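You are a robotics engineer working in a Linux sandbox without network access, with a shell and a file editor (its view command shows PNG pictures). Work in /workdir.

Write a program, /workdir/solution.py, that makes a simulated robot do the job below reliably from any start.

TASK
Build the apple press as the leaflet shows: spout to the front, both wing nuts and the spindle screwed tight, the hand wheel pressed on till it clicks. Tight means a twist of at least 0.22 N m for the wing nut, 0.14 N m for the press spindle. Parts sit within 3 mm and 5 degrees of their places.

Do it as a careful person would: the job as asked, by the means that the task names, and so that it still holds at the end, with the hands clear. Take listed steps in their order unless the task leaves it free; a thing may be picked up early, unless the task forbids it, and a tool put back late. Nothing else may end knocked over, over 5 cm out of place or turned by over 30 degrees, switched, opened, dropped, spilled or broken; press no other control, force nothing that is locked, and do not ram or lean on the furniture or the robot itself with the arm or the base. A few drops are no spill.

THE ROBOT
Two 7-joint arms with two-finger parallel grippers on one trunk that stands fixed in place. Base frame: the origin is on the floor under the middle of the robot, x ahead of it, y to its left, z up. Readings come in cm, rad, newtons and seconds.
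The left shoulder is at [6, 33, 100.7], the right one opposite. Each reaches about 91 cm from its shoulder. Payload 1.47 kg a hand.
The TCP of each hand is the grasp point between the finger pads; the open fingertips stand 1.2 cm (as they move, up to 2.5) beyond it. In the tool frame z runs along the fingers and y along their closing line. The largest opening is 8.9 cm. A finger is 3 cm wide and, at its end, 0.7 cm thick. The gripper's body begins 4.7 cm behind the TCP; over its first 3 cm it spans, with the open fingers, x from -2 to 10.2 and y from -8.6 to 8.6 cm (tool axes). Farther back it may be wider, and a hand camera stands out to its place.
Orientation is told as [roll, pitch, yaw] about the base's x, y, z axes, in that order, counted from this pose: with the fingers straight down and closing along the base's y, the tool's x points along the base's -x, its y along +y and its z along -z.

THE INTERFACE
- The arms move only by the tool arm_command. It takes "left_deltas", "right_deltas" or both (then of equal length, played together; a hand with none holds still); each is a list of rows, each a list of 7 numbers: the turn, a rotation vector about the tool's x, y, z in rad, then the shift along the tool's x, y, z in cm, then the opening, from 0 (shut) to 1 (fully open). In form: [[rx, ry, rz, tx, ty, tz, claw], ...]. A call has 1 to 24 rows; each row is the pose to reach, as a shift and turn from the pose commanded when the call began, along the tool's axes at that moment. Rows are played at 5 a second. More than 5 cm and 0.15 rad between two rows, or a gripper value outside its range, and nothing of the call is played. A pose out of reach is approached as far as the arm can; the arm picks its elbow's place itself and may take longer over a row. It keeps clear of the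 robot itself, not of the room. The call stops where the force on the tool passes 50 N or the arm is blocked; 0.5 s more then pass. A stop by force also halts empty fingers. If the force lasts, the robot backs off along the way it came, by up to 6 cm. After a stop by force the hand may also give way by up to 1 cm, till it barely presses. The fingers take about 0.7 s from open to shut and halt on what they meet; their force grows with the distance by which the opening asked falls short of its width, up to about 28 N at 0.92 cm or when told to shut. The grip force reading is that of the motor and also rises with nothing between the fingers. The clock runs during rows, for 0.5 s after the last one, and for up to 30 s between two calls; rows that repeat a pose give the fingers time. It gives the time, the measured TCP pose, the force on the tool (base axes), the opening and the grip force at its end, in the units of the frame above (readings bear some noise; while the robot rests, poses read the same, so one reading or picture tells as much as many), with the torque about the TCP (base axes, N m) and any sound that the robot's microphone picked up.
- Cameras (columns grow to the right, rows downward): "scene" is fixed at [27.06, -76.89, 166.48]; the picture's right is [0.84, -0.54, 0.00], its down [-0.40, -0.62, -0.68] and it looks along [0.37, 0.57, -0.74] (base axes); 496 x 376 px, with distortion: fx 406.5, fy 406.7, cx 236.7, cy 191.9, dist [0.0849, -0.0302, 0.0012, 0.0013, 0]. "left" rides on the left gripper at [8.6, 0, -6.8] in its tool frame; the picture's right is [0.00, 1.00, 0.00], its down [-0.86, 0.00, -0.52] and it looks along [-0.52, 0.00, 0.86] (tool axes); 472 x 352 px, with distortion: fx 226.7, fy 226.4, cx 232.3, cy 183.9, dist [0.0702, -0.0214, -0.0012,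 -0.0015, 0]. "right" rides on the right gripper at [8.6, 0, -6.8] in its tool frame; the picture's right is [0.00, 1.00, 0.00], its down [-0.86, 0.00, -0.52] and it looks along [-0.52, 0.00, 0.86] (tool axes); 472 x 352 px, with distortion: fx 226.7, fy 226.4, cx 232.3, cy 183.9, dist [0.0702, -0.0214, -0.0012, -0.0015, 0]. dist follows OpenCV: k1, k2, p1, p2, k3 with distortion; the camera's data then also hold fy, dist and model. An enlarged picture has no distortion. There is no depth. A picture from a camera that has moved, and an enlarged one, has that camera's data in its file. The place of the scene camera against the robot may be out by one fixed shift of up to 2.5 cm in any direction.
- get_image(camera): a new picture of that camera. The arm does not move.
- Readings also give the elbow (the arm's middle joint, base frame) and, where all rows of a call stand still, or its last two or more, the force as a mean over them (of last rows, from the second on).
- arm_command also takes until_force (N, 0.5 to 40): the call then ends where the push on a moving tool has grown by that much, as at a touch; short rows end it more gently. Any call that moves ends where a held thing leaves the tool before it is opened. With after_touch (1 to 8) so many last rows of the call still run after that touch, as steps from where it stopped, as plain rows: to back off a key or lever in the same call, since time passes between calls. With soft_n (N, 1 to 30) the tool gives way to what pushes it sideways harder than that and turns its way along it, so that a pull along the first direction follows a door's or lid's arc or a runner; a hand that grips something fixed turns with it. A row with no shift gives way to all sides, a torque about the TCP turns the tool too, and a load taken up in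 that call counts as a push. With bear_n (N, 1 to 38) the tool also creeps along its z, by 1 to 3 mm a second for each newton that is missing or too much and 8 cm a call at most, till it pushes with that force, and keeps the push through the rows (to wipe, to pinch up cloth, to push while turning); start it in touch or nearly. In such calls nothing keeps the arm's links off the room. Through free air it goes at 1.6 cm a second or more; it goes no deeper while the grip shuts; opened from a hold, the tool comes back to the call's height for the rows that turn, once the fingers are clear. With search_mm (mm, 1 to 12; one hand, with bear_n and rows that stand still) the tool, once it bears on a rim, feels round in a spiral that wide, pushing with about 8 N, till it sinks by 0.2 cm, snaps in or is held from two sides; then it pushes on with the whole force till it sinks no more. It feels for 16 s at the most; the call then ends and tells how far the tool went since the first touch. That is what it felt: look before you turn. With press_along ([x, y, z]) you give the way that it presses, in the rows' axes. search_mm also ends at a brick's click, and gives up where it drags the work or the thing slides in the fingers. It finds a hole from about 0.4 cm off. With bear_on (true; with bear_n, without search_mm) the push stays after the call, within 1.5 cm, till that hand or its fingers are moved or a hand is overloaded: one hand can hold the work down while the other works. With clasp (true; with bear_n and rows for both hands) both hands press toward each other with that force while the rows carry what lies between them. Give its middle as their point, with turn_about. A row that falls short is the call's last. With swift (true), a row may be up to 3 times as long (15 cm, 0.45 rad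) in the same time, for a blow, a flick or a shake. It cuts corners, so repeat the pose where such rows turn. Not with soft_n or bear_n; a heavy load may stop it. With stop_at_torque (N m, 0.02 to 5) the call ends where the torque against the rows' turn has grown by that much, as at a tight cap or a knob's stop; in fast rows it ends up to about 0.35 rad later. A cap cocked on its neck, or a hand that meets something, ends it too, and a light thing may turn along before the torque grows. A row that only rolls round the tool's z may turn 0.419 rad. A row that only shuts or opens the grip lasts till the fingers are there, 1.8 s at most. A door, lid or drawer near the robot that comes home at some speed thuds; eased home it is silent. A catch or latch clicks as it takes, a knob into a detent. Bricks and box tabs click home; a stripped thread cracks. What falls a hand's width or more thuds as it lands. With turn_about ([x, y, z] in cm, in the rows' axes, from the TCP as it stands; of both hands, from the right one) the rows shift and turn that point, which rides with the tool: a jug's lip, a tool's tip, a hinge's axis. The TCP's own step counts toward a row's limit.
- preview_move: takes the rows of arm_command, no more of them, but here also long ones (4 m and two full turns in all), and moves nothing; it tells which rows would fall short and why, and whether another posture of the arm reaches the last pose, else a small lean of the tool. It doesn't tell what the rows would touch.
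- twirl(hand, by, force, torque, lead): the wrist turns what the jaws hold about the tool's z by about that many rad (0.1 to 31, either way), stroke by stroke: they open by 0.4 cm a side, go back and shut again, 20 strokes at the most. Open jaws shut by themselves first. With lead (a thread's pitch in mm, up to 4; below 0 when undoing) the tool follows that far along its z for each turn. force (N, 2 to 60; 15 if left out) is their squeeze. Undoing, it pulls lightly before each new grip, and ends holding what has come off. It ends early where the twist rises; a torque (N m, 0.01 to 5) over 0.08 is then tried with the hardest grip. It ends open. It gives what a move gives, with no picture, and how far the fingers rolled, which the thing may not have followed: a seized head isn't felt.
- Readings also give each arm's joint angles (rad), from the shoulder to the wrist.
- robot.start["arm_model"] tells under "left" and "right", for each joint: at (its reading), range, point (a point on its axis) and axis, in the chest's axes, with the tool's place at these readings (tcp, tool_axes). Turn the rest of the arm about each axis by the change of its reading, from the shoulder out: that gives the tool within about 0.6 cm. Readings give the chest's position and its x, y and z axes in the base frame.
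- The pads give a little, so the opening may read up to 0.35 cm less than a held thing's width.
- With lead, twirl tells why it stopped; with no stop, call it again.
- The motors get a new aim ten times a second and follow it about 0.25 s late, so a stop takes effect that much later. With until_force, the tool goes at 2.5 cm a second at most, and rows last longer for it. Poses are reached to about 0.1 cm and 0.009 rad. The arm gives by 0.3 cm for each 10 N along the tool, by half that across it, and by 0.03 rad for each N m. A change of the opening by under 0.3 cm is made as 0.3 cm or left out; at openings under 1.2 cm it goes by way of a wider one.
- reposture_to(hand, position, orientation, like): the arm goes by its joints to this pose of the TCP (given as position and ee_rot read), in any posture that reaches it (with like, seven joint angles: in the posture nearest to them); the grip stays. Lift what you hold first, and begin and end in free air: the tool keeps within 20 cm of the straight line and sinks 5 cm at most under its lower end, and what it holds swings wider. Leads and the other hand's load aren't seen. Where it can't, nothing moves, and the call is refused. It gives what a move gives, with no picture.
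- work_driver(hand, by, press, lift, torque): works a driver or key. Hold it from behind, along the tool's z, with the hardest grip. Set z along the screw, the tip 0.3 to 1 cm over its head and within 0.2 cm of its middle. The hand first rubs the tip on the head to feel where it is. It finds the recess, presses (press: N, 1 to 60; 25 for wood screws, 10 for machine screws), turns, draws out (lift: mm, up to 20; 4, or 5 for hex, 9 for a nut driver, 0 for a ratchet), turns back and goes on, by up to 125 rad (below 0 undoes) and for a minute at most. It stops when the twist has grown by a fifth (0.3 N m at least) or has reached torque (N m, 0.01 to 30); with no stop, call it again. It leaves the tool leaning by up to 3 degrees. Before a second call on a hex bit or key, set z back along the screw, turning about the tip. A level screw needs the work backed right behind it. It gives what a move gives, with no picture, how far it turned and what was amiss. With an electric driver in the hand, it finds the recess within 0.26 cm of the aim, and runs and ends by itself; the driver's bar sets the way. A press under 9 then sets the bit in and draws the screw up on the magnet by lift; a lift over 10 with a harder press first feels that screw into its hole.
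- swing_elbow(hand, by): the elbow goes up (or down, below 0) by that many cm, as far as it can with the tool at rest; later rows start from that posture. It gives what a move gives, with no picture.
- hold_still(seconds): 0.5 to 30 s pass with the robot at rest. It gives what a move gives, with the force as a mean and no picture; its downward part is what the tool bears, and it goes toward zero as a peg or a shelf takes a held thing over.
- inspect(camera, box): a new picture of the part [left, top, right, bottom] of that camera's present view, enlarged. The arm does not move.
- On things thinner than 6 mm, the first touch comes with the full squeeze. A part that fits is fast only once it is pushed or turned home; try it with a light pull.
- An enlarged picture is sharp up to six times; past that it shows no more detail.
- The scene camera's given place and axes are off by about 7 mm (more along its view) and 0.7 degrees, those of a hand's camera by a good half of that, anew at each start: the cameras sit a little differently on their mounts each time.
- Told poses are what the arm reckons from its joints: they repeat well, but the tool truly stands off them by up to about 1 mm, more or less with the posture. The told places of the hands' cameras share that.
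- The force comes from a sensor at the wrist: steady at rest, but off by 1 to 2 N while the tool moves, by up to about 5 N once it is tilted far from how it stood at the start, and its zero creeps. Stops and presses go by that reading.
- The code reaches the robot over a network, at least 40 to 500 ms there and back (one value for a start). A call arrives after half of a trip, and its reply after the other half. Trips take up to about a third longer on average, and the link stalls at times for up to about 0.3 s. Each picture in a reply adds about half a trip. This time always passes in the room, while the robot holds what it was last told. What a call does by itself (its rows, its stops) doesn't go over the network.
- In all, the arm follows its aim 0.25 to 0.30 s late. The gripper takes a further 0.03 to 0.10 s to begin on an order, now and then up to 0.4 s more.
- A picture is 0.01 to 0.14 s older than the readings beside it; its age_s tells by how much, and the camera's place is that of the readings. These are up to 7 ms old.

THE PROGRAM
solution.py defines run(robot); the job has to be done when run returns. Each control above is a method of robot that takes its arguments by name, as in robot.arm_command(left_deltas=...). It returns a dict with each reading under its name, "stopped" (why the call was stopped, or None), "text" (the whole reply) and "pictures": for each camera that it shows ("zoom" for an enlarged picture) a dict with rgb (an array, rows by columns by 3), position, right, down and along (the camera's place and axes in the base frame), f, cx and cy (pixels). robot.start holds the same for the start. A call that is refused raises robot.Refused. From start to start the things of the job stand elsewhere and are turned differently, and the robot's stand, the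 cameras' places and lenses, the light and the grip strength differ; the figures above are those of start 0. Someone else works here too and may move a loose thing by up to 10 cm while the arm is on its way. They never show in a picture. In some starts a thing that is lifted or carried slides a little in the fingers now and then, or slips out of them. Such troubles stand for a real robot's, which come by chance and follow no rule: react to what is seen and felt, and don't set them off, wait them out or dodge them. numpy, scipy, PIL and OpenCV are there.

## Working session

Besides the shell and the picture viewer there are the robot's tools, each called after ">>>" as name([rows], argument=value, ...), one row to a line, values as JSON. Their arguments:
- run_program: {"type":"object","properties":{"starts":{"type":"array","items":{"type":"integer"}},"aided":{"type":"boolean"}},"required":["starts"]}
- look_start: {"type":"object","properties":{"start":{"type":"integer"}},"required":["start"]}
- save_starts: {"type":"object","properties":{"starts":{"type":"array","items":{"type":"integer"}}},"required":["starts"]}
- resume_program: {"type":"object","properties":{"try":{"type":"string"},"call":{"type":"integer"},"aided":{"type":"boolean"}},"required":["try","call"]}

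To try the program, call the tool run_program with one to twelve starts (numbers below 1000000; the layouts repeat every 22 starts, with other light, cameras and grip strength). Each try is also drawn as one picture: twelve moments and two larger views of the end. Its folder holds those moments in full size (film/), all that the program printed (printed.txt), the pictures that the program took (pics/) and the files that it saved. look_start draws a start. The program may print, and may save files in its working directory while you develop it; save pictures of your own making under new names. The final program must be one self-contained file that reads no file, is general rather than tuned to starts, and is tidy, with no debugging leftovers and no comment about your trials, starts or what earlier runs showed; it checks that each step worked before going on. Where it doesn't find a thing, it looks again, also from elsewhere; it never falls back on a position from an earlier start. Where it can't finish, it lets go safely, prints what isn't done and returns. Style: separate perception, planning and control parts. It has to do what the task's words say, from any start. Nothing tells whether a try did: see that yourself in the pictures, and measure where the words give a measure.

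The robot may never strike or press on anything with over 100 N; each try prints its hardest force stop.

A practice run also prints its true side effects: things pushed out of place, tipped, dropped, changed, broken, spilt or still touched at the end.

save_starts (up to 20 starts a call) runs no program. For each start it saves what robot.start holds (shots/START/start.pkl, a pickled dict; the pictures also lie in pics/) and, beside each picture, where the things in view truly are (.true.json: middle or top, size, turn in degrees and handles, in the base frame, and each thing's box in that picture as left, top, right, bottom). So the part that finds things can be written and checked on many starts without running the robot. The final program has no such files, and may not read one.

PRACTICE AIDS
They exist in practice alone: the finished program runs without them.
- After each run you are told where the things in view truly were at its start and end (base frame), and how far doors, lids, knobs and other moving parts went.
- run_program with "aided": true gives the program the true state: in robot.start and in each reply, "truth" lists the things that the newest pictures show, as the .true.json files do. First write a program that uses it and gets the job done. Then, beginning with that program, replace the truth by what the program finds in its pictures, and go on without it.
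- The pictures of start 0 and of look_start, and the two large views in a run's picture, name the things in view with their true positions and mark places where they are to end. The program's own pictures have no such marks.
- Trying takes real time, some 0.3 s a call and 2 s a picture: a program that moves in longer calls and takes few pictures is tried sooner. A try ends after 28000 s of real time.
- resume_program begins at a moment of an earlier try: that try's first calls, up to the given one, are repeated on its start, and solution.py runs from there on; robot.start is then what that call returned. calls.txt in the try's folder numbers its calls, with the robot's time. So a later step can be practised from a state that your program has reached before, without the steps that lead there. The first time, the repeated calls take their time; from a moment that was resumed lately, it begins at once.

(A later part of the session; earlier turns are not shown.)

```bash
cd /workdir && for s in 0 1 2 3; do echo "#### $s"; ./tb 025_start$s 3; done; ls runs/025_start0 | grep -v '^v0\|^o0' 
```

```text
#### 0
[168] ===== juice pan cpu 80
[168] routable pan c3.5 left w1.6 t15>15 [81.87 15.66 74.01] y-82.9 t0.0 -> [72. 18.4 74.01] y180.0 t0.0 None
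[174] refit pan sup 0.70 n511 [0.009 -0.039 0.] [-0. -0. -1.53] err [-0.01 0.07 0.01] yaw -1.4 
[179] TROUBLE Lost('the pan could not be gripped') ['carry:2226', 'take:2156', 'grip:2152', 'back_off:2146']
--
[521] ===== first wing nut cpu 223
[521] routable nut c1.0 right w4.5 t0>0 [58.91 -33.69 74.91] y90.1 t90.0 -> [53.03 -57.44 74.91] y60.0 t90.0 None
[524] refit nut sup 0.57 n278 [-0.018 0.065 0.] [-0. 0. -4.82] 
[529] TROUBLE Lost('the nut could not be gripped') ['carry:2226', 'take:2156', 'grip:2152', 'back_off:2146']
--
[534] ===== first wing nut cpu 248
[534] routable nut c10.2 right w4.5 t30>60 [59.25 -33.52 74.91] y101.3 t90.0 -> [67.75 -23.1 90.7] y102.7 t0.0 base
[538] refit nut sup 0.49 n297 [0.116 -0.167 0.] [-0. 0. 2.57] 
[543] TROUBLE Lost('the nut could not be gripped') ['carry:2226', 'take:2156', 'grip:2152', 'back_off:2146']
--
[557] ===== first wing nut cpu 268
[557] routable nut c1.1 right w4.5 t0>0 [57.91 -33.82 74.91] y-27.6 t90.0 -> [53.03 -57.44 74.91] y-120.0 t90.0 None
[561] refit nut sup 0.57 n278 [0.169 -0.075 0.] [-0. 0. -1.62] 
[566] TROUBLE Lost('the nut could not be gripped') ['carry:2226', 'take:2156', 'grip:2152', 'back_off:2146']
--
[576] {} -> stops so far: 1, the hardest at 50 N | stopped in row 1: the force on the tool passed its limit at 50 N (the readings are from after the stop); t
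[577] {} -> stops so far: 1, the hardest at 50 N
[578] {} -> stops so far: 1, the hardest at 50 N
[578] TROUBLE Lost('the nut could not be gripped') ['carry:2226', 'take:2156', 'grip:2152', 'back_off:2146']
--
[588] {} -> stops so far: 1, the hardest at 50 N | stopped in row 3: the held thing left the tool; the commanded pose is now the measured one
[589] {} -> stops so far: 1, the hardest at 50 N
[590] {} -> stops so far: 1, the hardest at 50 N
[590] TROUBLE Lost('the nut could not be gripped') ['carry:2226', 'take:2156', 'grip:2152', 'back_off:2146']
--
[609] {} -> stops so far: 1, the hardest at 50 N
[610] {} -> stops so far: 1, the hardest at 50 N
[611] {} -> stops so far: 1, the hardest at 50 N
[611] TROUBLE Lost('the nut could not be gripped') ['carry:2226', 'take:2156', 'grip:2152', 'back_off:2146']
[611] END SystemExit() ['run:2601', 'go_on:2421', 'attempt:2406', 'work_on:2581']
#### 1
[321] routable pan c4.8 left w1.6 t22>22 [81.69 10.45 73.98] y-92.6 t0.0 -> [67.02 -16.65 75.27] y-86.5 t0.0 base
[325] refit pan sup 0.01 n506 [0.014 -0.016 0.] [-0. -0. 0.24] err [-1.29 -9.2 -0.02] yaw 0.6 
[325] sight NOT SEEN pan
[325] TROUBLE Lost('the pan is not where it was') ['carry:2226', 'take:2156', 'grip:2149', 'reach_for:2133']
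--
[366] grasp disc sup 0.89 n335 tool-frame [0.049 -0.01 -0.007] [0.04 -0.09 0.26] w 3.2 err [0.07 0.09 -0.06] yaw 0.1 
[367] {} -> stopped in row 8: the held thing left the tool; the commanded pose is now the measured one
[367] NOT ARRIVED right [80.31 -37.34 87.11] y0.1 t165.2 [0.054 0.072 10.974] [-0.17 -0.22 0.2] q0 [-0.077 0.986 0.023 1.114 0.002 0.784 -0.07] q [-0.077 0.897 0.024 1.06
[367] TROUBLE Lost('the disc slipped') ['pass_through:1777', 'follow:1767', 'rows:1761', 'call:1755']
--
[540] seek [53.33 19.26 75.07] y96.3 t1.1[0.2 -3.4 9.1] [0.28 0.11 0.06]
[542] grasp stave sup 0.88 n74 tool-frame [0.002 -0.016 0.002] [0.02 0.03 0.26] w 0.8 err [0.14 -1.31 -0.05] yaw 1.2 (true tilt 21)
[543] refit rack sup 0.17 n36 [-0.248 0.632 -0.] [0. 0. 0.] 
[543] TROUBLE Lost('the rack is not where it was') ['put:2213', 'insert:2191', 'aim:2171', 'check_host:2091']
--
[596] ===== stave 6 cpu 191
[596] routable stave c2.1 right w0.8 t8>8 [59.49 15.55 74.58] y-87.2 t0.0 -> [71.18 -19.88 76.31] y-132.7 t0.0 disc
[603] refit stave sup 0.91 n97 [-0.006 0.908 0.] [-0. -0. -0.] err [0.09 -0.14 0.03] yaw 0.8 
[603] TROUBLE Trouble('the stave stands otherwise than was planned for') ['carry:2226', 'take:2156', 'grip:2149', 'reach_for:2136']
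--
[656] lower stave proud 0.79 [0. -0.113 0.791] [-0.26 0.37 -0.34] [0.7 -1.4 0.3] [0.1 0.07 0.06] err [0.01 0.57 0.28] yaw 0.7 (true tilt 23)
[657] {'bear_n': 8.0, 'search_mm': 3, 'press_along': [0.6157028175359408, -0.0027568338399318725, 0.7879736292195835]} -> the right tool went since the first touch: [-0.0
[657] seek [59.45 17.12 75.11] y94.1 t0.3[1.2 -4. 9.3] [0.06 0.04 0.06]
[658] TROUBLE Trouble('the stave did not go in') ['g:2562', 'fit_part:2372', 'bring:2235', 'carry:2229']
--
[689] grasp stave sup 0.88 n60 tool-frame [-0.04 0.042 -0.011] [-0.01 -0.11 -0.42] w 0.8 err [0.03 0.23 0.01] yaw 36.5 (true tilt 90)
[696] grasp stave sup 0.89 n60 tool-frame [-0.01 0.002 -0.096] [0. -0.54 -0.01] w 0.8 err [0.05 0.12 -0.08] yaw -0.1 
[697] refit rack sup 0.32 n72 [-0.468 0.442 0.] [0. 0. 0.05] 
[697] TROUBLE Lost('the rack is not where it was') ['put:2213', 'insert:2191', 'aim:2171', 'check_host:2091']
--
[730] refit stave sup 0.97 n97 [0.01 -0.01 0.] [0. -0. -0.19] err [0.07 0.04 0.07] yaw 0.1 
[730] fit_part misfit [0.01 -0.01 -0.] [0. -0. -0.19]
[730] ===== stave 7 cpu 237
[730] TROUBLE Trouble('no way to move the stave') ['bring:2235', 'carry:2225', 'g:2562', 'routable:1470']
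[730] END SystemExit() ['run:2601', 'go_on:2421', 'attempt:2406', 'work_on:2581']
#### 2
[145] ===== juice pan cpu 78
[145] routable pan c3.0 left w1.6 t8>8 [77.2 19.15 74.04] y-103.6 t0.0 -> [64.58 -10.2 75.33] y-79.1 t0.0 base
[152] refit pan sup 0.82 n536 [-0.096 -0.159 0.] [-0. -0. 0.02] err [-0.05 -0.14 0.04] yaw -0.6 
[157] TROUBLE Lost('the pan could not be gripped') ['carry:2226', 'take:2156', 'grip:2152', 'back_off:2146']
--
[160] routable pan c3.1 left w1.6 t8>8 [76.85 17.83 74.04] y-107.9 t0.0 -> [64.58 -10.2 75.33] y-79.1 t0.0 base
[163] refit pan sup 0.01 n538 [-0.009 -0.027 0.] [0. 0. -0.2] err [-0.18 -7.5 0.04] yaw -5.1 
[163] sight NOT SEEN pan
[163] TROUBLE Lost('the pan is not where it was') ['carry:2226', 'take:2156', 'grip:2149', 'reach_for:2133']
--
[172] ===== juice pan cpu 88
[172] routable pan c3.0 left w1.6 t8>8 [77.02 25.43 74.04] y-102.8 t0.0 -> [64.58 -10.2 75.33] y-79.1 t0.0 base
[175] refit pan sup 0.81 n535 [0.023 -0.063 0.] [0. -0. -0.05] err [-0.02 -0.08 0.04] yaw 0.1 
[180] TROUBLE Lost('the pan could not be gripped') ['carry:2226', 'take:2156', 'grip:2152', 'back_off:2146']
--
[183] ===== juice pan cpu 92
[183] routable pan c3.1 left w1.6 t8>8 [77.05 25.39 74.04] y-102.7 t0.0 -> [64.58 -10.2 75.33] y-79.1 t0.0 base
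[186] refit pan sup 0.82 n538 [0.082 -0.057 0.] [0. 0. -0.02] err [-0.03 -0.11 0.04] yaw 0.3 
[191] TROUBLE Lost('the pan could not be gripped') ['carry:2226', 'take:2156', 'grip:2152', 'back_off:2146']
--
[194] ===== juice pan cpu 95
[194] routable pan c4.3 left w1.6 t8>8 [76.76 25.22 74.04] y-102.8 t0.0 -> [64.58 -10.2 75.33] y-79.1 t0.0 base
[198] refit pan sup 0.70 n603 [-0.009 0.008 0.] [-0. -0. 0.08] err [-0.11 -0.12 0.04] yaw 0.3 
[202] TROUBLE Lost('the pan could not be gripped') ['carry:2226', 'take:2156', 'grip:2152', 'back_off:2146']
--
[211] ===== juice pan cpu 102
[211] routable pan c4.3 left w1.6 t15>15 [78.28 25.62 74.04] y-103.5 t0.0 -> [64.58 -10.2 75.33] y-79.1 t0.0 base
[214] refit pan sup 0.80 n531 [0.042 -0.073 0.] [0. -0. -0.01] err [-0.03 -0.08 0.04] yaw -0.5 
[219] TROUBLE Lost('the pan could not be gripped') ['carry:2226', 'take:2156', 'grip:2152', 'back_off:2146']
--
[439] {'bear_n': 8.0, 'search_mm': 3, 'press_along': [-0.34216500503640257, -0.002875762869652703, 0.9396354821505823]} -> the right tool went since the first touch: [0.2
[439] seek [53.82 23.87 74.69] y-87.5 t0.4[-0.2 0.1 0.3] [0.03 0.02 -0.01]
[443] refit stave sup 1.00 n97 [0.024 0.728 0.] [-0. -0. 0.64] err [-0.02 0.02 0.08] yaw 0.1 
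[443] TROUBLE Trouble('the stave did not go in') ['g:2562', 'fit_part:2372', 'bring:2235', 'carry:2229']
[443] END SystemExit() ['run:2601', 'go_on:2421', 'attempt:2406', 'work_on:2581']
#### 3
[154] ===== juice pan cpu 74
[154] routable pan c3.0 left w1.6 t8>8 [77.75 18.74 74.04] y-95.0 t0.0 -> [64.12 -8.52 75.33] y-81.8 t0.0 base
[157] refit pan sup 0.82 n513 [0.017 -0.008 0.] [-0. -0. -0.28] err [-0.03 -0.02 0.04] yaw -0.3 
[162] TROUBLE Lost('the pan could not be gripped') ['carry:2226', 'take:2156', 'grip:2152', 'back_off:2146']
--
[167] ===== juice pan cpu 78
[167] routable pan c3.1 left w1.6 t8>8 [77.76 18.72 74.04] y-94.8 t0.0 -> [64.12 -8.52 75.33] y-81.8 t0.0 base
[170] refit pan sup 0.87 n513 [0.022 -0.008 0.] [-0. -0. -0.09] err [-0.01 -0.05 0.04] yaw 0.1 
[174] TROUBLE Lost('the pan could not be gripped') ['carry:2226', 'take:2156', 'grip:2152', 'back_off:2146']
--
[177] ===== juice pan cpu 80
[177] routable pan c3.5 left w1.6 t8>8 [77.7 18.88 74.04] y-94.9 t0.0 -> [64.12 -8.52 75.33] y-81.8 t0.0 base
[181] refit pan sup 0.69 n594 [0.007 0.023 0.] [0. 0. 0.26] err [0.01 -0.06 0.04] yaw 0.3 
[186] TROUBLE Lost('the pan could not be gripped') ['carry:2226', 'take:2156', 'grip:2152', 'back_off:2146']
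--
[189] ===== juice pan cpu 83
[189] routable pan c4.1 left w1.6 t8>8 [77.4 19.61 74.04] y-95.0 t0.0 -> [64.12 -8.52 75.33] y-81.8 t0.0 base
[193] refit pan sup 0.84 n603 [0.021 -0.033 0.] [-0. -0. -0.13] err [-0.08 0.02 0.04] yaw -0.1 
[198] TROUBLE Lost('the pan could not be gripped') ['carry:2226', 'take:2156', 'grip:2152', 'back_off:2146']
--
[668] grasp wheel sup 0.66 n376 tool-frame [-0.017 0.002 -0.004] [-0. -0.2 0.05] w 2.6 
[669] {} -> stopped in row 9: the held thing left the tool; the commanded pose is now the measured one
[669] NOT ARRIVED right [58.45 -54.75 86.52] y-17.6 t179.9 [-0.028 0.021 2.635] [-0.03 -0.11 -0.3] q0 [-0.281 0.553 -0.124 1.817 0.093 0.782 -0.147] q [-0.274 0.435 -0.13
[669] TROUBLE Lost('the wheel slipped') ['pass_through:1777', 'follow:1767', 'rows:1761', 'call:1755']
--
[699] refit wheel sup 0.65 n502 [-0.027 -0.001 0.] [0. 0. -0.26] 
[699] fit_part misfit [-0.027 -0.001 0.] [0. 0. -0.26]
[702] uf16.0 row 13: TOUCH
[708] TROUBLE Trouble('the wheel did not snap on') ['work_on:2577', 'work_on:2389', 'press:2293']
[708] ===== hand wheel cpu 277
[711] uf16.0 row 14: TOUCH
[717] TROUBLE Trouble('the wheel did not snap on') ['work_on:2577', 'work_on:2389', 'press:2293']
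[717] END SystemExit() ['run:2601', 'go_on:2421', 'attempt:2406', 'work_on:2581']
calls.txt
film.png
full.txt
log.txt
printed.txt
solution.py
state_base_within_reach.pkl
state_basket_disc.pkl
state_basket_hoop.pkl
state_cross_beam.pkl
state_first_spacer.pkl
state_found.pkl
state_juice_pan.pkl
state_pressing_plate.pkl
state_second_spacer.pkl
state_stave_1.pkl
state_stave_2.pkl
state_stave_3.pkl
state_stave_4.pkl
state_stave_5.pkl
state_stave_6.pkl
state_stave_7.pkl
state_stave_8.pkl
```

```bash
cd /workdir && W=260 ./lg 025_start3 660 720; ./fl 025_start3 699 717; ls runs/025_start3/o06[6-9]* runs/025_start3/o07*; cat runs/025_start3/printed.txt | tail -30
```

```text
[663] refit wheel sup 0.72 n503 [0.026 0.004 0.] [-0. -0. 0.5] 
[668] grasp wheel sup 0.66 n376 tool-frame [-0.017 0.002 -0.004] [-0. -0.2 0.05] w 2.6 
[669] {} -> stopped in row 9 (right hand): the held thing left the tool; the commanded pose is now the measured one
[669] NOT ARRIVED right [58.45 -54.75 86.52] y-17.6 t179.9 [-0.028 0.021 2.635] [-0.03 -0.11 -0.3] q0 [-0.281 0.553 -0.124 1.817 0.093 0.782 -0.147] q [-0.274 0.435 -0.138 1.77 0.07 0.944 -0.131] ik (array([[-0.392, 0.394, -0. , 1.745, 0. , 1.002, -0.081]]), a
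[669] TROUBLE Lost('the wheel slipped') ['pass_through:1777', 'follow:1767', 'rows:1761', 'call:1755']
[674] refit wheel sup 0.33 n583 [-0.02 0.236 0.] [-0. -0. 0.73] 
[674] sight NOT SEEN wheel
[677] refit wheel sup 0.30 n584 [0.002 0.058 0.] [-0. -0. 0.56] 
[677] sight NOT SEEN wheel
[681] study wheel True [58.32 -54.65 74.04] y12.6 t0.0
[681] look_near wheel True
[681] ===== hand wheel cpu 271
[681] routable wheel c0.2 right w2.6 t0>0 [58.32 -54.65 74.04] y-59.4 t0.0 -> [64.13 -8.54 92.47] y-22.6 t0.0 spindle
[685] refit wheel sup 0.73 n504 [0.02 0.009 0.] [0. 0. -0.05] 
[689] grasp wheel sup 0.65 n383 tool-frame [-0.026 -0.001 -0.004] [0.01 -0.18 -0.42] w 2.6 
[693] grasp wheel sup 0.64 n381 tool-frame [0.002 -0.004 -0.003] [0.03 -0.14 -0.31] w 2.6 
[694] refit spindle sup 0.74 n114 [0.016 0.004 0.001] [0. 0. -0.] 
[696] {'until_force': 5.0} -> stopped in row 20 (right hand): TOUCH
[696] lower wheel proud 0.06 [0.059 0.001 0.058] [-0.12 0.12 0.19] [-0.2 0.2 -0.1] [-0.01 0.01 -0.04] 
[699] refit wheel sup 0.65 n502 [-0.027 -0.001 0.] [0. 0. -0.26] 
[699] fit_part misfit [-0.027 -0.001 0.] [0. 0. -0.26]
[702] {'until_force': 16.0} -> stopped in row 13 (right hand): TOUCH
[708] TROUBLE Trouble('the wheel did not snap on') ['work_on:2577', 'work_on:2389', 'press:2293']
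[708] ===== hand wheel cpu 277
[711] {'until_force': 16.0} -> stopped in row 14 (right hand): TOUCH
[717] TROUBLE Trouble('the wheel did not snap on') ['work_on:2577', 'work_on:2389', 'press:2293']
[717] END SystemExit() ['run:2601', 'go_on:2421', 'attempt:2406', 'work_on:2581']
[700] t2317.6 r n5 [-0.002 -0.008 0.115 -0.046 -0.011 2.156 0. ] -> [64.09 -8.55 99.01] [0.002 0.0 -2.911] w0.0 F[-0.2 0.3 -0.5] T[-0.03 -0.01 -0.04] g22.7
[701] t2323.2 r n24 [-0. -0. -0. 0. -0. 2.2 0. ] -> [64.2 -8.51 97.53] [0.0 0.004 -2.911] w0.0 F[-3.4 -0.9 8.9] T[-0.09 0.11 -0.04] g22.0
[702] t2326.6 r n15 [-0. -0. -0. 0. -0. 1.3 0. ] -> [64.2 -8.52 97.54] [0.0 0.005 -2.911] w0.0 F[-0.9 -0.1 1.8] T[-0.06 0.01 -0.04] g21.6
[703] t2330.4 r n15 [-0. -0. -0. 0. -0. 1.3 0. ] -> [64.19 -8.53 97.52] [-0.002 0.009 -2.911] w0.0 F[-5.7 -2.0 17.0] T[-0.15 0.28 -0.04] g22.3
[704] t2331.8 r n3 [0. 0. 0. 0. 0. 0. 0.] -> [64.19 -8.53 97.52] [-0.002 0.009 -2.911] w0.0 F[-5.7 -2.1 17.1] T[-0.14 0.29 -0.05] g22.0
[705] t2333.2 r n3 [0. 0. 0. 0. 0. 0. 0.] -> [64.19 -8.53 97.52] [-0.002 0.009 -2.911] w0.0 F[-5.7 -2.1 17.0] T[-0.14 0.28 -0.05] g22.5
[706] t2334.6 r n3 [0. 0. 0. 0. 0. 0. 0.] -> [64.19 -8.52 97.52] [-0.002 0.009 -2.911] w0.0 F[-5.6 -2.0 17.1] T[-0.15 0.3 -0.04] g21.8
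[707] t2336.9 r n8 [0.002 0.009 -0.001 0.071 0.001 -1.995 0. ] -> [64.21 -8.5 98.16] [0.0 0.003 -2.911] w0.0 F[0.0 0.3 -0.7] T[-0.03 0.01 -0.04] g22.3
[708] t2339.1 r n7 [-0.002 -0.009 0.001 -0.043 -0.007 -3.006 0. ] -> [64.18 -8.55 101.21] [0.0 0.003 -2.911] w0.0 F[-0.2 0.2 -0.7] T[-0.02 -0.02 -0.04] g22.3
[709] t2340.9 r n4 [0. 0. 0. -0. 0. 2.105 0. ] -> [64.16 -8.55 99.09] [0.0 0.005 -2.911] w0.0 F[0.0 0.5 -0.5] T[-0.06 0.01 -0.04] g22.8
[710] t2346.6 r n24 [-0. -0. -0. 0. -0. 2.2 0. ] -> [64.2 -8.53 97.53] [-0.002 0.007 -2.911] w0.0 F[-3.0 -1.1 8.8] T[-0.06 0.13 -0.04] g22.1
[711] t2350.1 r n15 [-0. -0. -0. 0. -0. 1.3 0. ] -> [64.22 -8.53 97.55] [-0.002 0.011 -2.911] w0.0 F[-1.3 -0.1 1.8] T[-0.05 0.08 -0.04] g22.8
[712] t2353.9 r n15 [-0. -0. -0. 0. -0. 1.3 0. ] -> [64.23 -8.54 97.53] [-0.004 0.015 -2.912] w0.0 F[-6.2 -2.3 17.3] T[-0.14 0.33 -0.04] g21.8
[713] t2355.2 r n3 [0. 0. 0. 0. 0. 0. 0.] -> [64.23 -8.54 97.53] [-0.004 0.015 -2.912] w0.0 F[-6.3 -2.3 17.2] T[-0.14 0.3 -0.03] g21.4
[714] t2356.6 r n3 [0. 0. 0. 0. 0. 0. 0.] -> [64.23 -8.54 97.53] [-0.004 0.015 -2.912] w0.0 F[-6.0 -2.3 17.3] T[-0.13 0.35 -0.04] g22.1
[715] t2358.0 r n3 [0. 0. 0. 0. 0. 0. 0.] -> [64.23 -8.54 97.53] [-0.004 0.015 -2.912] w0.0 F[-6.2 -2.3 17.1] T[-0.13 0.32 -0.04] g22.0
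[716] t2360.4 r n8 [0.004 0.015 -0. 0.105 0.029 -2.005 0. ] -> [64.38 -8.53 98.21] [-0.002 0.025 -2.911] w0.0 F[0.0 0.4 -0.5] T[-0.06 0.02 -0.04] g22.5
[717] t2362.6 r n7 [-0.004 -0.015 0. -0.06 -0.041 -2.996 0. ] -> [64.24 -8.56 101.19] [-0.003 0.014 -2.911] w0.0 F[0.1 0.5 -0.8] T[-0.07 0.04 -0.05] g23.2
runs/025_start3/o0663_fit_wheel.jpg
runs/025_start3/o0668_held_wheel.jpg
runs/025_start3/o0674_fit_wheel.jpg
runs/025_start3/o0677_fit_wheel.jpg
runs/025_start3/o0685_fit_wheel.jpg
runs/025_start3/o0689_held_wheel.jpg
runs/025_start3/o0693_held_wheel.jpg
runs/025_start3/o0694_fit_spindle.jpg
runs/025_start3/o0699_fit_wheel.jpg
juice pan: the pan could not be gripped
juice pan: the pan could not be gripped
juice pan: the pan could not be gripped
juice pan: the pan could not be gripped
hand wheel: the wheel slipped
hand wheel: the wheel did not snap on
undone ['hand wheel'] cpu 277ls: cannot access 'runs/025_start3/o07*': No such file or directory
```

```bash
cd /workdir && ls runs/025_start0/o01[0-6]* runs/025_start0/o05[2-9]* runs/025_start0/o06*; cat tools/mont.py; cat tools/env.py
```

```text
runs/025_start0/o0100_held_beam.jpg
runs/025_start0/o0107_held_beam.jpg
runs/025_start0/o0112_fit_beam.jpg
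runs/025_start0/o0116_fit_nut.jpg
runs/025_start0/o0121_held_nut.jpg
runs/025_start0/o0125_held_nut.jpg
runs/025_start0/o0130_fit_nut.jpg
runs/025_start0/o0136_fit_base.jpg
runs/025_start0/o0144_fit_base.jpg
runs/025_start0/o0149_fit_base.jpg
runs/025_start0/o0157_fit_base.jpg
runs/025_start0/o0160_fit_base.jpg
runs/025_start0/o0168_fit_base.jpg
runs/025_start0/o0521_fit_beam.jpg
runs/025_start0/o0524_fit_nut.jpg
runs/025_start0/o0534_fit_nut.jpg
runs/025_start0/o0538_fit_nut.jpg
runs/025_start0/o0546_fit_nut.jpg
runs/025_start0/o0551_fit_nut.jpg
runs/025_start0/o0561_fit_nut.jpg
runs/025_start0/o0569_fit_nut.jpg
runs/025_start0/o0573_fit_nut.jpg
runs/025_start0/o0581_fit_nut.jpg
runs/025_start0/o0585_fit_nut.jpg
runs/025_start0/o0593_fit_nut.jpg
runs/025_start0/o0598_fit_nut.jpg
runs/025_start0/o0606_fit_nut.jpg
import sys, cv2, numpy as np
def mont(files, out, cols=2, scale=1.0, labels=None):
    ims=[cv2.imread(f) if isinstance(f,str) else f for f in files]
    ims=[cv2.resize(i,None,fx=scale,fy=scale,interpolation=cv2.INTER_CUBIC if scale>1 else cv2.INTER_AREA) for i in ims]
    h=max(i.shape[0] for i in ims); w=max(i.shape[1] for i in ims)
    rows=(len(ims)+cols-1)//cols
    M=np.zeros((rows*h,cols*w,3),np.uint8)
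    for k,i in enumerate(ims):
        M[k//cols*h:k//cols*h+i.shape[0],k%cols*w:k%cols*w+i.shape[1]]=i
        if labels: cv2.putText(M,str(labels[k]),(k%cols*w+3,k//cols*h+14),cv2.FONT_HERSHEY_SIMPLEX,0.45,(0,255,255),1)
    cv2.imwrite(out,M)
if __name__=='__main__':
    mont(sys.argv[4:],sys.argv[1],int(sys.argv[2]),float(sys.argv[3]),[f.split('/')[1]+'/'+f.split('/')[-1][:-4] for f in sys.argv[4:]])
import os,sys,glob,json,pickle,time; os.environ['OMP_NUM_THREADS']='1'; os.environ['OPENBLAS_NUM_THREADS']='1'
sys.path.insert(0,'/workdir/tools')
for _f in sorted(glob.glob('/workdir/src/[a-z]_*.py')): exec(compile(open(_f).read(),_f,'exec'))
cv2.setNumThreads(1); np.set_printoptions(suppress=True,linewidth=200,precision=3)
from mont import mont
def load(run,n):
    d=pickle.load(open(glob.glob(f'/workdir/runs/{run}/v{n:03d}.pkl')[0],'rb')); d['pic']=list(d['pictures'].values())[0]; return d
def toolpose(d):
    h=d['hand']; T=shift(*d[h+'_position']); T[:3,:3]=Rotation.from_euler('xyz',d[h+'_ee_rot']).as_matrix()@np.diag([-1,1,-1]); return T
def truth(s):
    T={}
    for c in('scene','left','right'):
        for t in json.load(open(f'/workdir/shots/{s}/pics/000_{c}.true.json'))['things']: T[(t['name'],tuple(t['centre']))]=t
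    out=[]
    for t in T.values():
        n=t['name'].split()[-1]; P=shift(*t['centre'][:2],t['foot_top_z'][0])@turn(z=t['yaw']*DEG)
        out.append((n,P@shift(0,1.6) if n=='pan' else P))
    return out
def draw(v,items,sc=1.0,col=(0,255,0)):
    im=cv2.resize(np.clip(v.rgb[:,:,::-1],0,255).astype('u1'),None,fx=sc,fy=sc,interpolation=cv2.INTER_CUBIC)
    for sh,po in items:
        P,_=v.contour(sh,po,[o for o in items if o[1] is not po])
        for x,y in (v.project(P)+.5)*sc-.5: cv2.circle(im,(int(round(x*16)),int(round(y*16))),9,col,-1,cv2.LINE_AA,4)
    return im
def vload(run,n):
    d=pickle.load(open(glob.glob(f'/workdir/runs/{run}*/v{n:04d}.pkl')[0],'rb'))
    v=View(d,d['tool']@d['mount'],[(finger_screen(round(d['width'],1)),d['tool'])],1.0,d['distance']); v.d=d
    v.rgb=v.rgb*np.float32(d['balance']); v.things=[Thing(KINDS[k],p,pl) for k,p,pl in d['things']]; return v
def bgr(v,gamma=1.0): return (255*(np.clip(v.rgb[:,:,::-1],0,255)/255)**gamma).astype('u1')
```

```bash
cd /workdir && r=runs/025_start0; python3 tools/mont.py v/m.png 3 1.0 $r/o0116_fit_nut.jpg $r/o0125_held_nut.jpg $r/o0130_fit_nut.jpg $r/o0524_fit_nut.jpg $r/o0538_fit_nut.jpg $r/o0561_fit_nut.jpg; W=200 ./lg 025_start0 112 131; W=200 ./lg 025_start0 | grep "have nut"
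```

```text
[112] refit beam sup 0.78 n253 [0.01 0.001 0.] [0. 0. -0.06] err [0.01 0.1 0.01] yaw -0.1 
[112] routable nut c1.1 right w4.5 t0>0 [56.86 -25.24 74.91] y20.9 t90.0 -> [58.88 -34. 74.91] y90.0 t90.0 None
[116] refit nut sup 0.85 n278 [0.036 0.052 0.] [0. 0. -0.09] 
[121] grasp nut sup 0.90 n288 tool-frame [-0. -0.001 -0.001] [-0.02 -0.04 0.14] w 4.59 
[125] grasp nut sup 0.90 n288 tool-frame [-0.001 -0.003 -0.001] [-0. -0.02 0.07] w 4.59 
[127] {'until_force': 5.0} -> stopped in row 9 (right hand): TOUCH
[127] lower nut proud -0.04 [-0.001 0.012 -0.038] [0.04 0.07 0.2] [-0.3 0. -0.2] [0.02 -0.06 0.01] 
[130] refit nut sup 0.54 n278 [0.034 0.31 0.] [-0. 0. 0.13] 
[93] have nut [59. -42.46 74.91] y-106.8 t90.0 
[93] have nut [56.86 -25.24 74.91] y20.9 t90.0 
```

View /workdir/v/m.png

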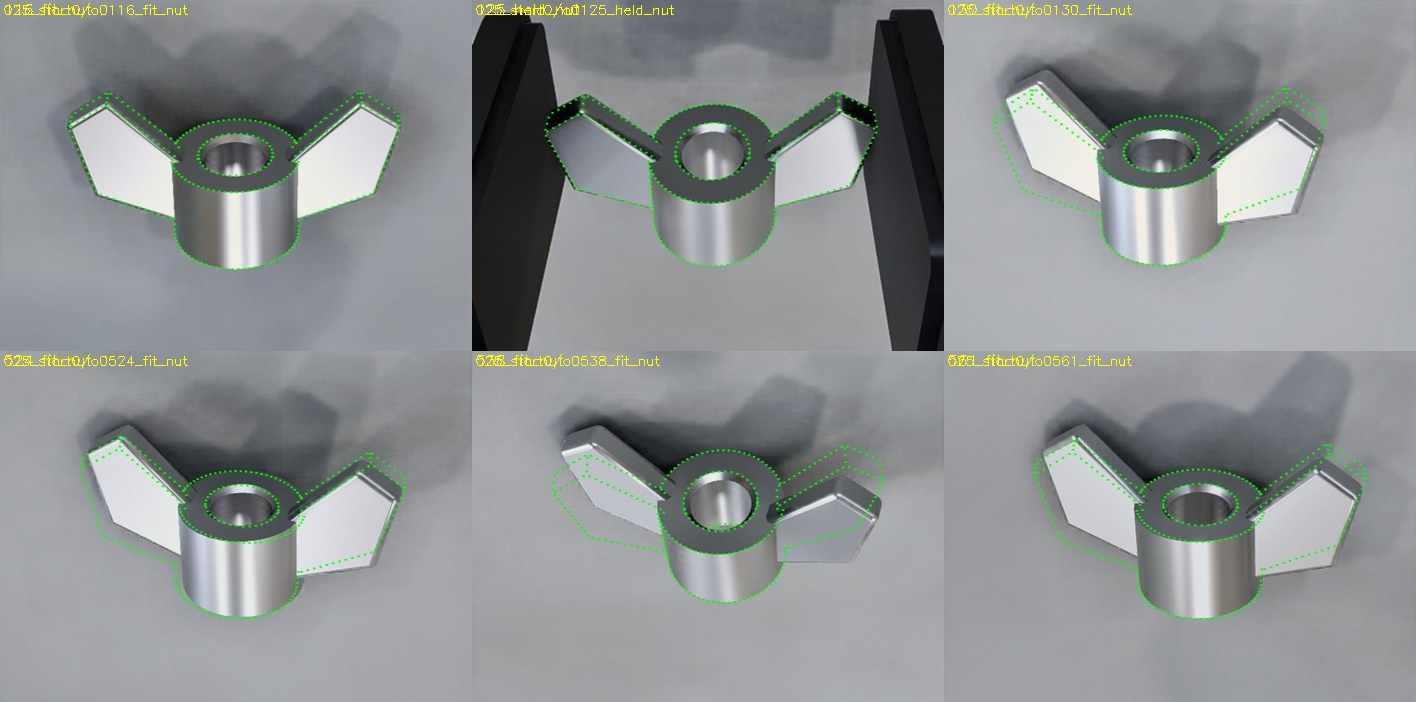

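```bash
cd /workdir && W=210 ./lg 025_start2 219 445 | grep -v "SNAPSHOT\|uf\|until_force" | awk '{n=$1; gsub(/[][]/,"",n); if (n+0>=395 || $2=="routable" || $2=="fit_part" || $2=="lower") print}' | cut -c1-200
```

```text
[222] routable pan c4.4 left w1.6 t15>15 [78.42 25.56 74.04] y-103.5 t0.0 -> [64.58 -10.2 75.33] y-79.1 t0.0 base
[237] lower pan proud 0.02 [-0.018 0.039 0.02] [0.01 0.23 0.1] [0. -0.7 -1.4] [0.09 -0.01 0.04] err [-0.14 -0.12 0.03] yaw 0.7 
[240] fit_part misfit [0.005 0.063 0.] [-0. -0. -0.03]
[240] routable disc c1.1 right w3.2 t8>8 [80.25 -32.47 74.04] y-178.4 t0.0 -> [64.45 -10.2 75.71] y-169.4 t0.0 pan
[260] lower disc proud 0.01 [0.06 0.048 0.006] [0.16 -0.01 -0.14] [0.1 -0.1 -0.3] [0.04 0.09 0.] err [-0.04 0.04 0.01] yaw 0.4 
[263] fit_part misfit [0.062 0.061 -0.] [-0. -0. -0.16]
[263] routable stave c1.7 left w0.8 t30>30 [59.56 28.77 74.64] y93.2 t0.0 -> [63.78 -5.22 76.31] y-169.7 t0.0 disc
[281] lower stave proud 0.09 [-0.038 0.002 0.088] [0.05 0.2 -0.] [-0.1 -0.6 0.1] [0.12 -0.07 0.07] err [-0.15 -0.1 0.01] yaw -0.8 
[284] fit_part misfit [-0.043 -0.068 -0.] [0. 0. 0.06]
[284] routable stave c1.0 right w0.8 t22>22 [60.2 19.76 74.64] y90.3 t0.0 -> [65.4 -14.94 76.27] y10.2 t0.0 disc
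[305] lower stave proud 0.05 [0.111 0.028 0.055] [0.17 -0.28 -0.17] [0.4 -0.2 0.3] [0.01 0.07 0.01] err [0.02 -0.02 -0.02] yaw 0.2 
[308] fit_part misfit [0.094 0.018 0.] [0. -0. 0.12]
[308] routable stave c1.2 right w0.8 t0>0 [54.24 14.94 74.64] y92.4 t0.0 -> [67.43 -5.98 76.28] y-34.6 t0.0 disc
[325] lower stave proud 0.06 [0.105 0.023 0.063] [0.28 -0.06 -0.01] [0.4 0. -0.1] [-0.02 0.09 0.] err [0.01 0.01 0.09] yaw -0.3 
[328] fit_part misfit [0.054 0.037 -0.] [0. -0. -0.08]
[328] routable stave c1.4 left w0.8 t0>0 [60.62 15.02 74.64] y94.5 t0.0 -> [60.6 -7.28 76.27] y55.7 t0.0 disc
[349] lower stave proud 0.05 [0.038 0.007 0.046] [-0.05 -0.19 0.15] [0.3 -0.8 0.1] [0.09 0.02 0.02] err [-0.1 -0.05 0.09] yaw -0.2 
[352] fit_part misfit [0.048 0.035 0.] [0. -0. -0.02]
[352] routable stave c1.2 left w0.8 t8>8 [59.86 24.35 74.64] y91.9 t0.0 -> [61.86 -14.17 76.29] y145.7 t0.0 disc
[367] lower stave proud 0.02 [0.018 -0.008 0.016] [-0.2 -0.06 0.07] [0.5 -0.8 -0.3] [0.1 0.05 0.02] err [-0.11 -0.03 -0.05] yaw -0.3 
[370] fit_part misfit [0.028 0.038 0.] [-0. 0. -0.07]
[370] routable stave c1.5 right w0.8 t8>8 [53.9 19.35 74.64] y-89.2 t0.0 -> [68.69 -12.86 76.29] y-124.4 t0.0 disc
[392] lower stave proud 0.05 [-0.001 0.008 0.054] [-0.23 -0.16 -0.09] [0.2 0.3 0.] [-0.01 0.02 -0.01] err [0.04 0.01 -0.] yaw 0.6 
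[395] refit stave sup 0.88 n97 [0.009 0.005 0.] [-0. 0. -0.09] err [-0.04 -0.01 -0.06] yaw 0.6 
[395] fit_part misfit [0.009 0.005 -0.] [-0. -0. -0.09]
[395] ===== stave 7 cpu 182
[395] routable stave c2.6 right w0.8 t15>15 [53.47 24. 74.64] y-87.4 t0.0 -> [69.52 -9.14 76.29] y100.7 t0.0 disc
[399] refit stave sup 1.00 n97 [0.106 -0.147 0.] [0. -0. 1.36] err [-0.02 0.05 0.09] yaw -0.0 
[404] grasp stave sup 0.94 n65 tool-frame [-0.007 -0.011 -0.001] [0.05 -0.02 0.05] w 0.8 err [0. 0.03 0.03] yaw -0.1 
[409] grasp stave sup 0.60 n66 tool-frame [-0.86 0.018 -1.931] [-0.07 -12.95 -0.15] w 0.8 err [-0.04 0.46 1.58] yaw -0.3 
[410] refit disc sup 0.81 n229 [0.008 -0.01 -0.004] [-0. 0. 0.02] err [0.02 0.04 -0.01] yaw -0.3 
[413] lower stave proud 2.32 [0.042 0.479 2.322] [0.43 -0.29 0.31] [0.3 0.1 -0.3] [0. 0.02 -0.03] err [-0.15 0.8 1.36] yaw 0.0 (true tilt 13)
[414] {'bear_n': 8.0, 'search_mm': 3, 'press_along': [-0.4700786571226684, -0.0019124412910148136, 0.8826224553488634]} -> the right tool went since the first touch: [-0.1, -0.05, -0.1]
[414] seek [69.48 -8.69 78.51] y100.7 t0.9[-0.5 2. 7.4] [-0.06 0.01 -0.09]
[416] grasp stave sup 0.65 n66 tool-frame [-0.001 -0.001 0.001] [-0. 0.01 0.05] w 0.8 err [-0.12 0.79 1.37] yaw -0.2 (true tilt 13)
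[417] refit disc sup 0.56 n203 [0.029 -0.423 -0.004] [-0. 0. -0.03] err [0.04 0.02 -0.02] yaw 3.7 
[420] lower stave proud 2.24 [-0.111 0.725 2.242] [0.98 -0.21 -0.22] [0.1 0. 0.2] [-0.01 0.03 -0.05] err [-0.17 0.78 1.37] yaw 0.5 (true tilt 13)
[421] {'bear_n': 8.0, 'search_mm': 3, 'press_along': [-0.4609094984666558, 6.453635337063421e-05, 0.8874471421207432]} -> the right tool went since the first touch: [0.0, 0.08, -0.13]
[421] seek [69.48 -8.82 78.4] y97.7 t0.8[-2.1 -1.6 8.7] [-0.38 0.17 -0.05]
[423] grasp stave sup 0.85 n67 tool-frame [-0.032 -0.003 1.611] [0.1 5.55 -0.34] w 0.8 err [-0.08 0.48 -0.2] yaw -0.0 (true tilt 14)
[424] refit disc sup 0.58 n204 [0.009 -0.076 -0.005] [0. 0. -0.04] err [0.05 0.04 -0.02] yaw 3.6 
[427] lower stave proud 0.92 [-0.035 0.097 0.917] [0.46 0.12 0.28] [0.2 -0.3 0.2] [-0.05 0.02 -0.02] err [-0.06 0.51 -0.15] yaw -0.1 (true tilt 9)
[428] {'bear_n': 8.0, 'search_mm': 3, 'press_along': [-0.3822562993210901, -0.0012250070799616386, 0.9240555291407144]} -> the right tool went since the first touch: [0.01, 0.07, -0.09]
[428] seek [69.55 -9.54 77.1] y100.2 t0.2[-3.5 -1.3 8.3] [-0.35 0.18 -0.03]
[434] grasp stave sup 0.80 n77 tool-frame [0.332 -0.016 -0.004] [0.07 2.46 0.09] w 0.8 err [-0.07 -0.37 -0.05] yaw 0.3 (true tilt 10)
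[435] refit rack sup 0.92 n77 [-0.019 -0.117 -0.004] [0. 0. -0.17] 
[438] lower stave proud 1.02 [0.084 0.138 1.015] [0.22 -0.2 -0.07] [-0.5 -0.3 0.] [0.08 -0.03 -0.03] err [0.03 -0.29 -0.] yaw 0.4 (true tilt 7)
[439] {'bear_n': 8.0, 'search_mm': 3, 'press_along': [-0.34216500503640257, -0.002875762869652703, 0.9396354821505823]} -> the right tool went since the first touch: [0.26, -0.11, -0.94] | stopped in 
[439] seek [53.82 23.87 74.69] y-87.5 t0.4[-0.2 0.1 0.3] [0.03 0.02 -0.01]
[443] refit stave sup 1.00 n97 [0.024 0.728 0.] [-0. -0. 0.64] err [-0.02 0.02 0.08] yaw 0.1 
[443] TROUBLE Trouble('the stave did not go in') ['g:2562', 'fit_part:2372', 'bring:2235', 'carry:2229']
[443] END SystemExit() ['run:2601', 'go_on:2421', 'attempt:2406', 'work_on:2581']
```

```bash
cd /workdir && r=runs/025_start2; python3 tools/mont.py v/m.png 3 1.0 $r/o0404* $r/o0409* $r/o0410* $r/o0416* $r/o0423* $r/o0434*; ./fl 025_start2 400 413
```

```text
[400] t1017.1 r n3 [0.006 0. -0.023 -0.146 0.108 -0.039 0.36 ] -> [53.73 22.18 87.23] [0.003 0.263 -1.499] w3.19 F[-0.1 -0.4 -0.4] T[0.08 0.01 -0.02] g0.0
[401] t1021.1 r n17 [0. 0. 0. -0. 0.031 5. 0.36 ] -> [53.63 23.49 82.42] [0.003 0.263 -1.499] w3.19 F[0.2 0.2 -0.1] T[-0.02 0.05 0.0] g0.1
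[402] t1022.5 r n3 [0. 0. 0. 0. 0. 0. 0.] -> [53.63 23.49 82.42] [0.003 0.263 -1.499] w0.8 F[0.1 0.1 0.0] T[0.0 0.05 0.0] g27.6
[403] t1024.4 r n6 [0. 0. 0. 0.699 0. -2.608 0. ] -> [53.63 23.48 85.17] [0.003 0.263 -1.499] w0.8 F[0.0 -0.2 -0.4] T[0.04 0.02 0.0] g27.8
[405] t1028.6 r n13 [0. 0. 0. 2.588 0. -9.659 0. ] -> [53.63 23.45 95.11] [0.003 0.263 -1.499] w0.8 F[0.1 -0.3 -0.2] T[0.05 0.03 -0.01] g27.8
[406] t1034.0 r n24 [-0.346 -0.174 1.822 -19.748 10.374 -2.974 0. ] -> [65.39 4.41 92.84] [0.05 0.073 2.938] w0.8 F[-0.2 -0.3 -0.4] T[0.05 -0.02 0.0] g28.3
[407] t1038.2 r n17 [-0.159 0.134 1.161 6.81 12.042 0.184 0. ] -> [69.47 -8.83 93.71] [0.005 0.263 1.761] w0.8 F[0.4 -0.1 -0.3] T[0.01 0.07 -0.02] g27.6
[408] t1040.7 r n9 [-0. 0. -0. -1.822 -0.028 6.759 0. ] -> [69.49 -8.77 86.77] [0.005 0.263 1.761] w0.8 F[-0.1 -0.1 -0.7] T[0.0 0.0 0.0] g27.8
[411] t1044.0 r n10 [0.001 0.226 0.002 -0.756 -0.015 2.574 0. ] -> [69.43 -8.28 84.85] [-0.001 0.485 1.761] w0.8 F[-2.4 3.6 9.4] T[-0.08 0.19 -0.06] g27.6
[412] t1045.1 r n24 [0. -0. 0. -0.987 -0.004 2.65 0. ] -> [69.46 -8.29 84.82] [-0.005 0.485 1.763] w0.8 F[0.2 -0.1 -0.3] T[-0.07 -0.03 0.0] g28.1
[413] t1046.2 r n24 [0. -0. 0. -0.987 -0.004 2.65 0. ] -> [69.46 -8.3 84.82] [-0.005 0.483 1.761] w0.8 F[0.3 0.1 -0.3] T[0.0 0.02 -0.03] g28.0
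```

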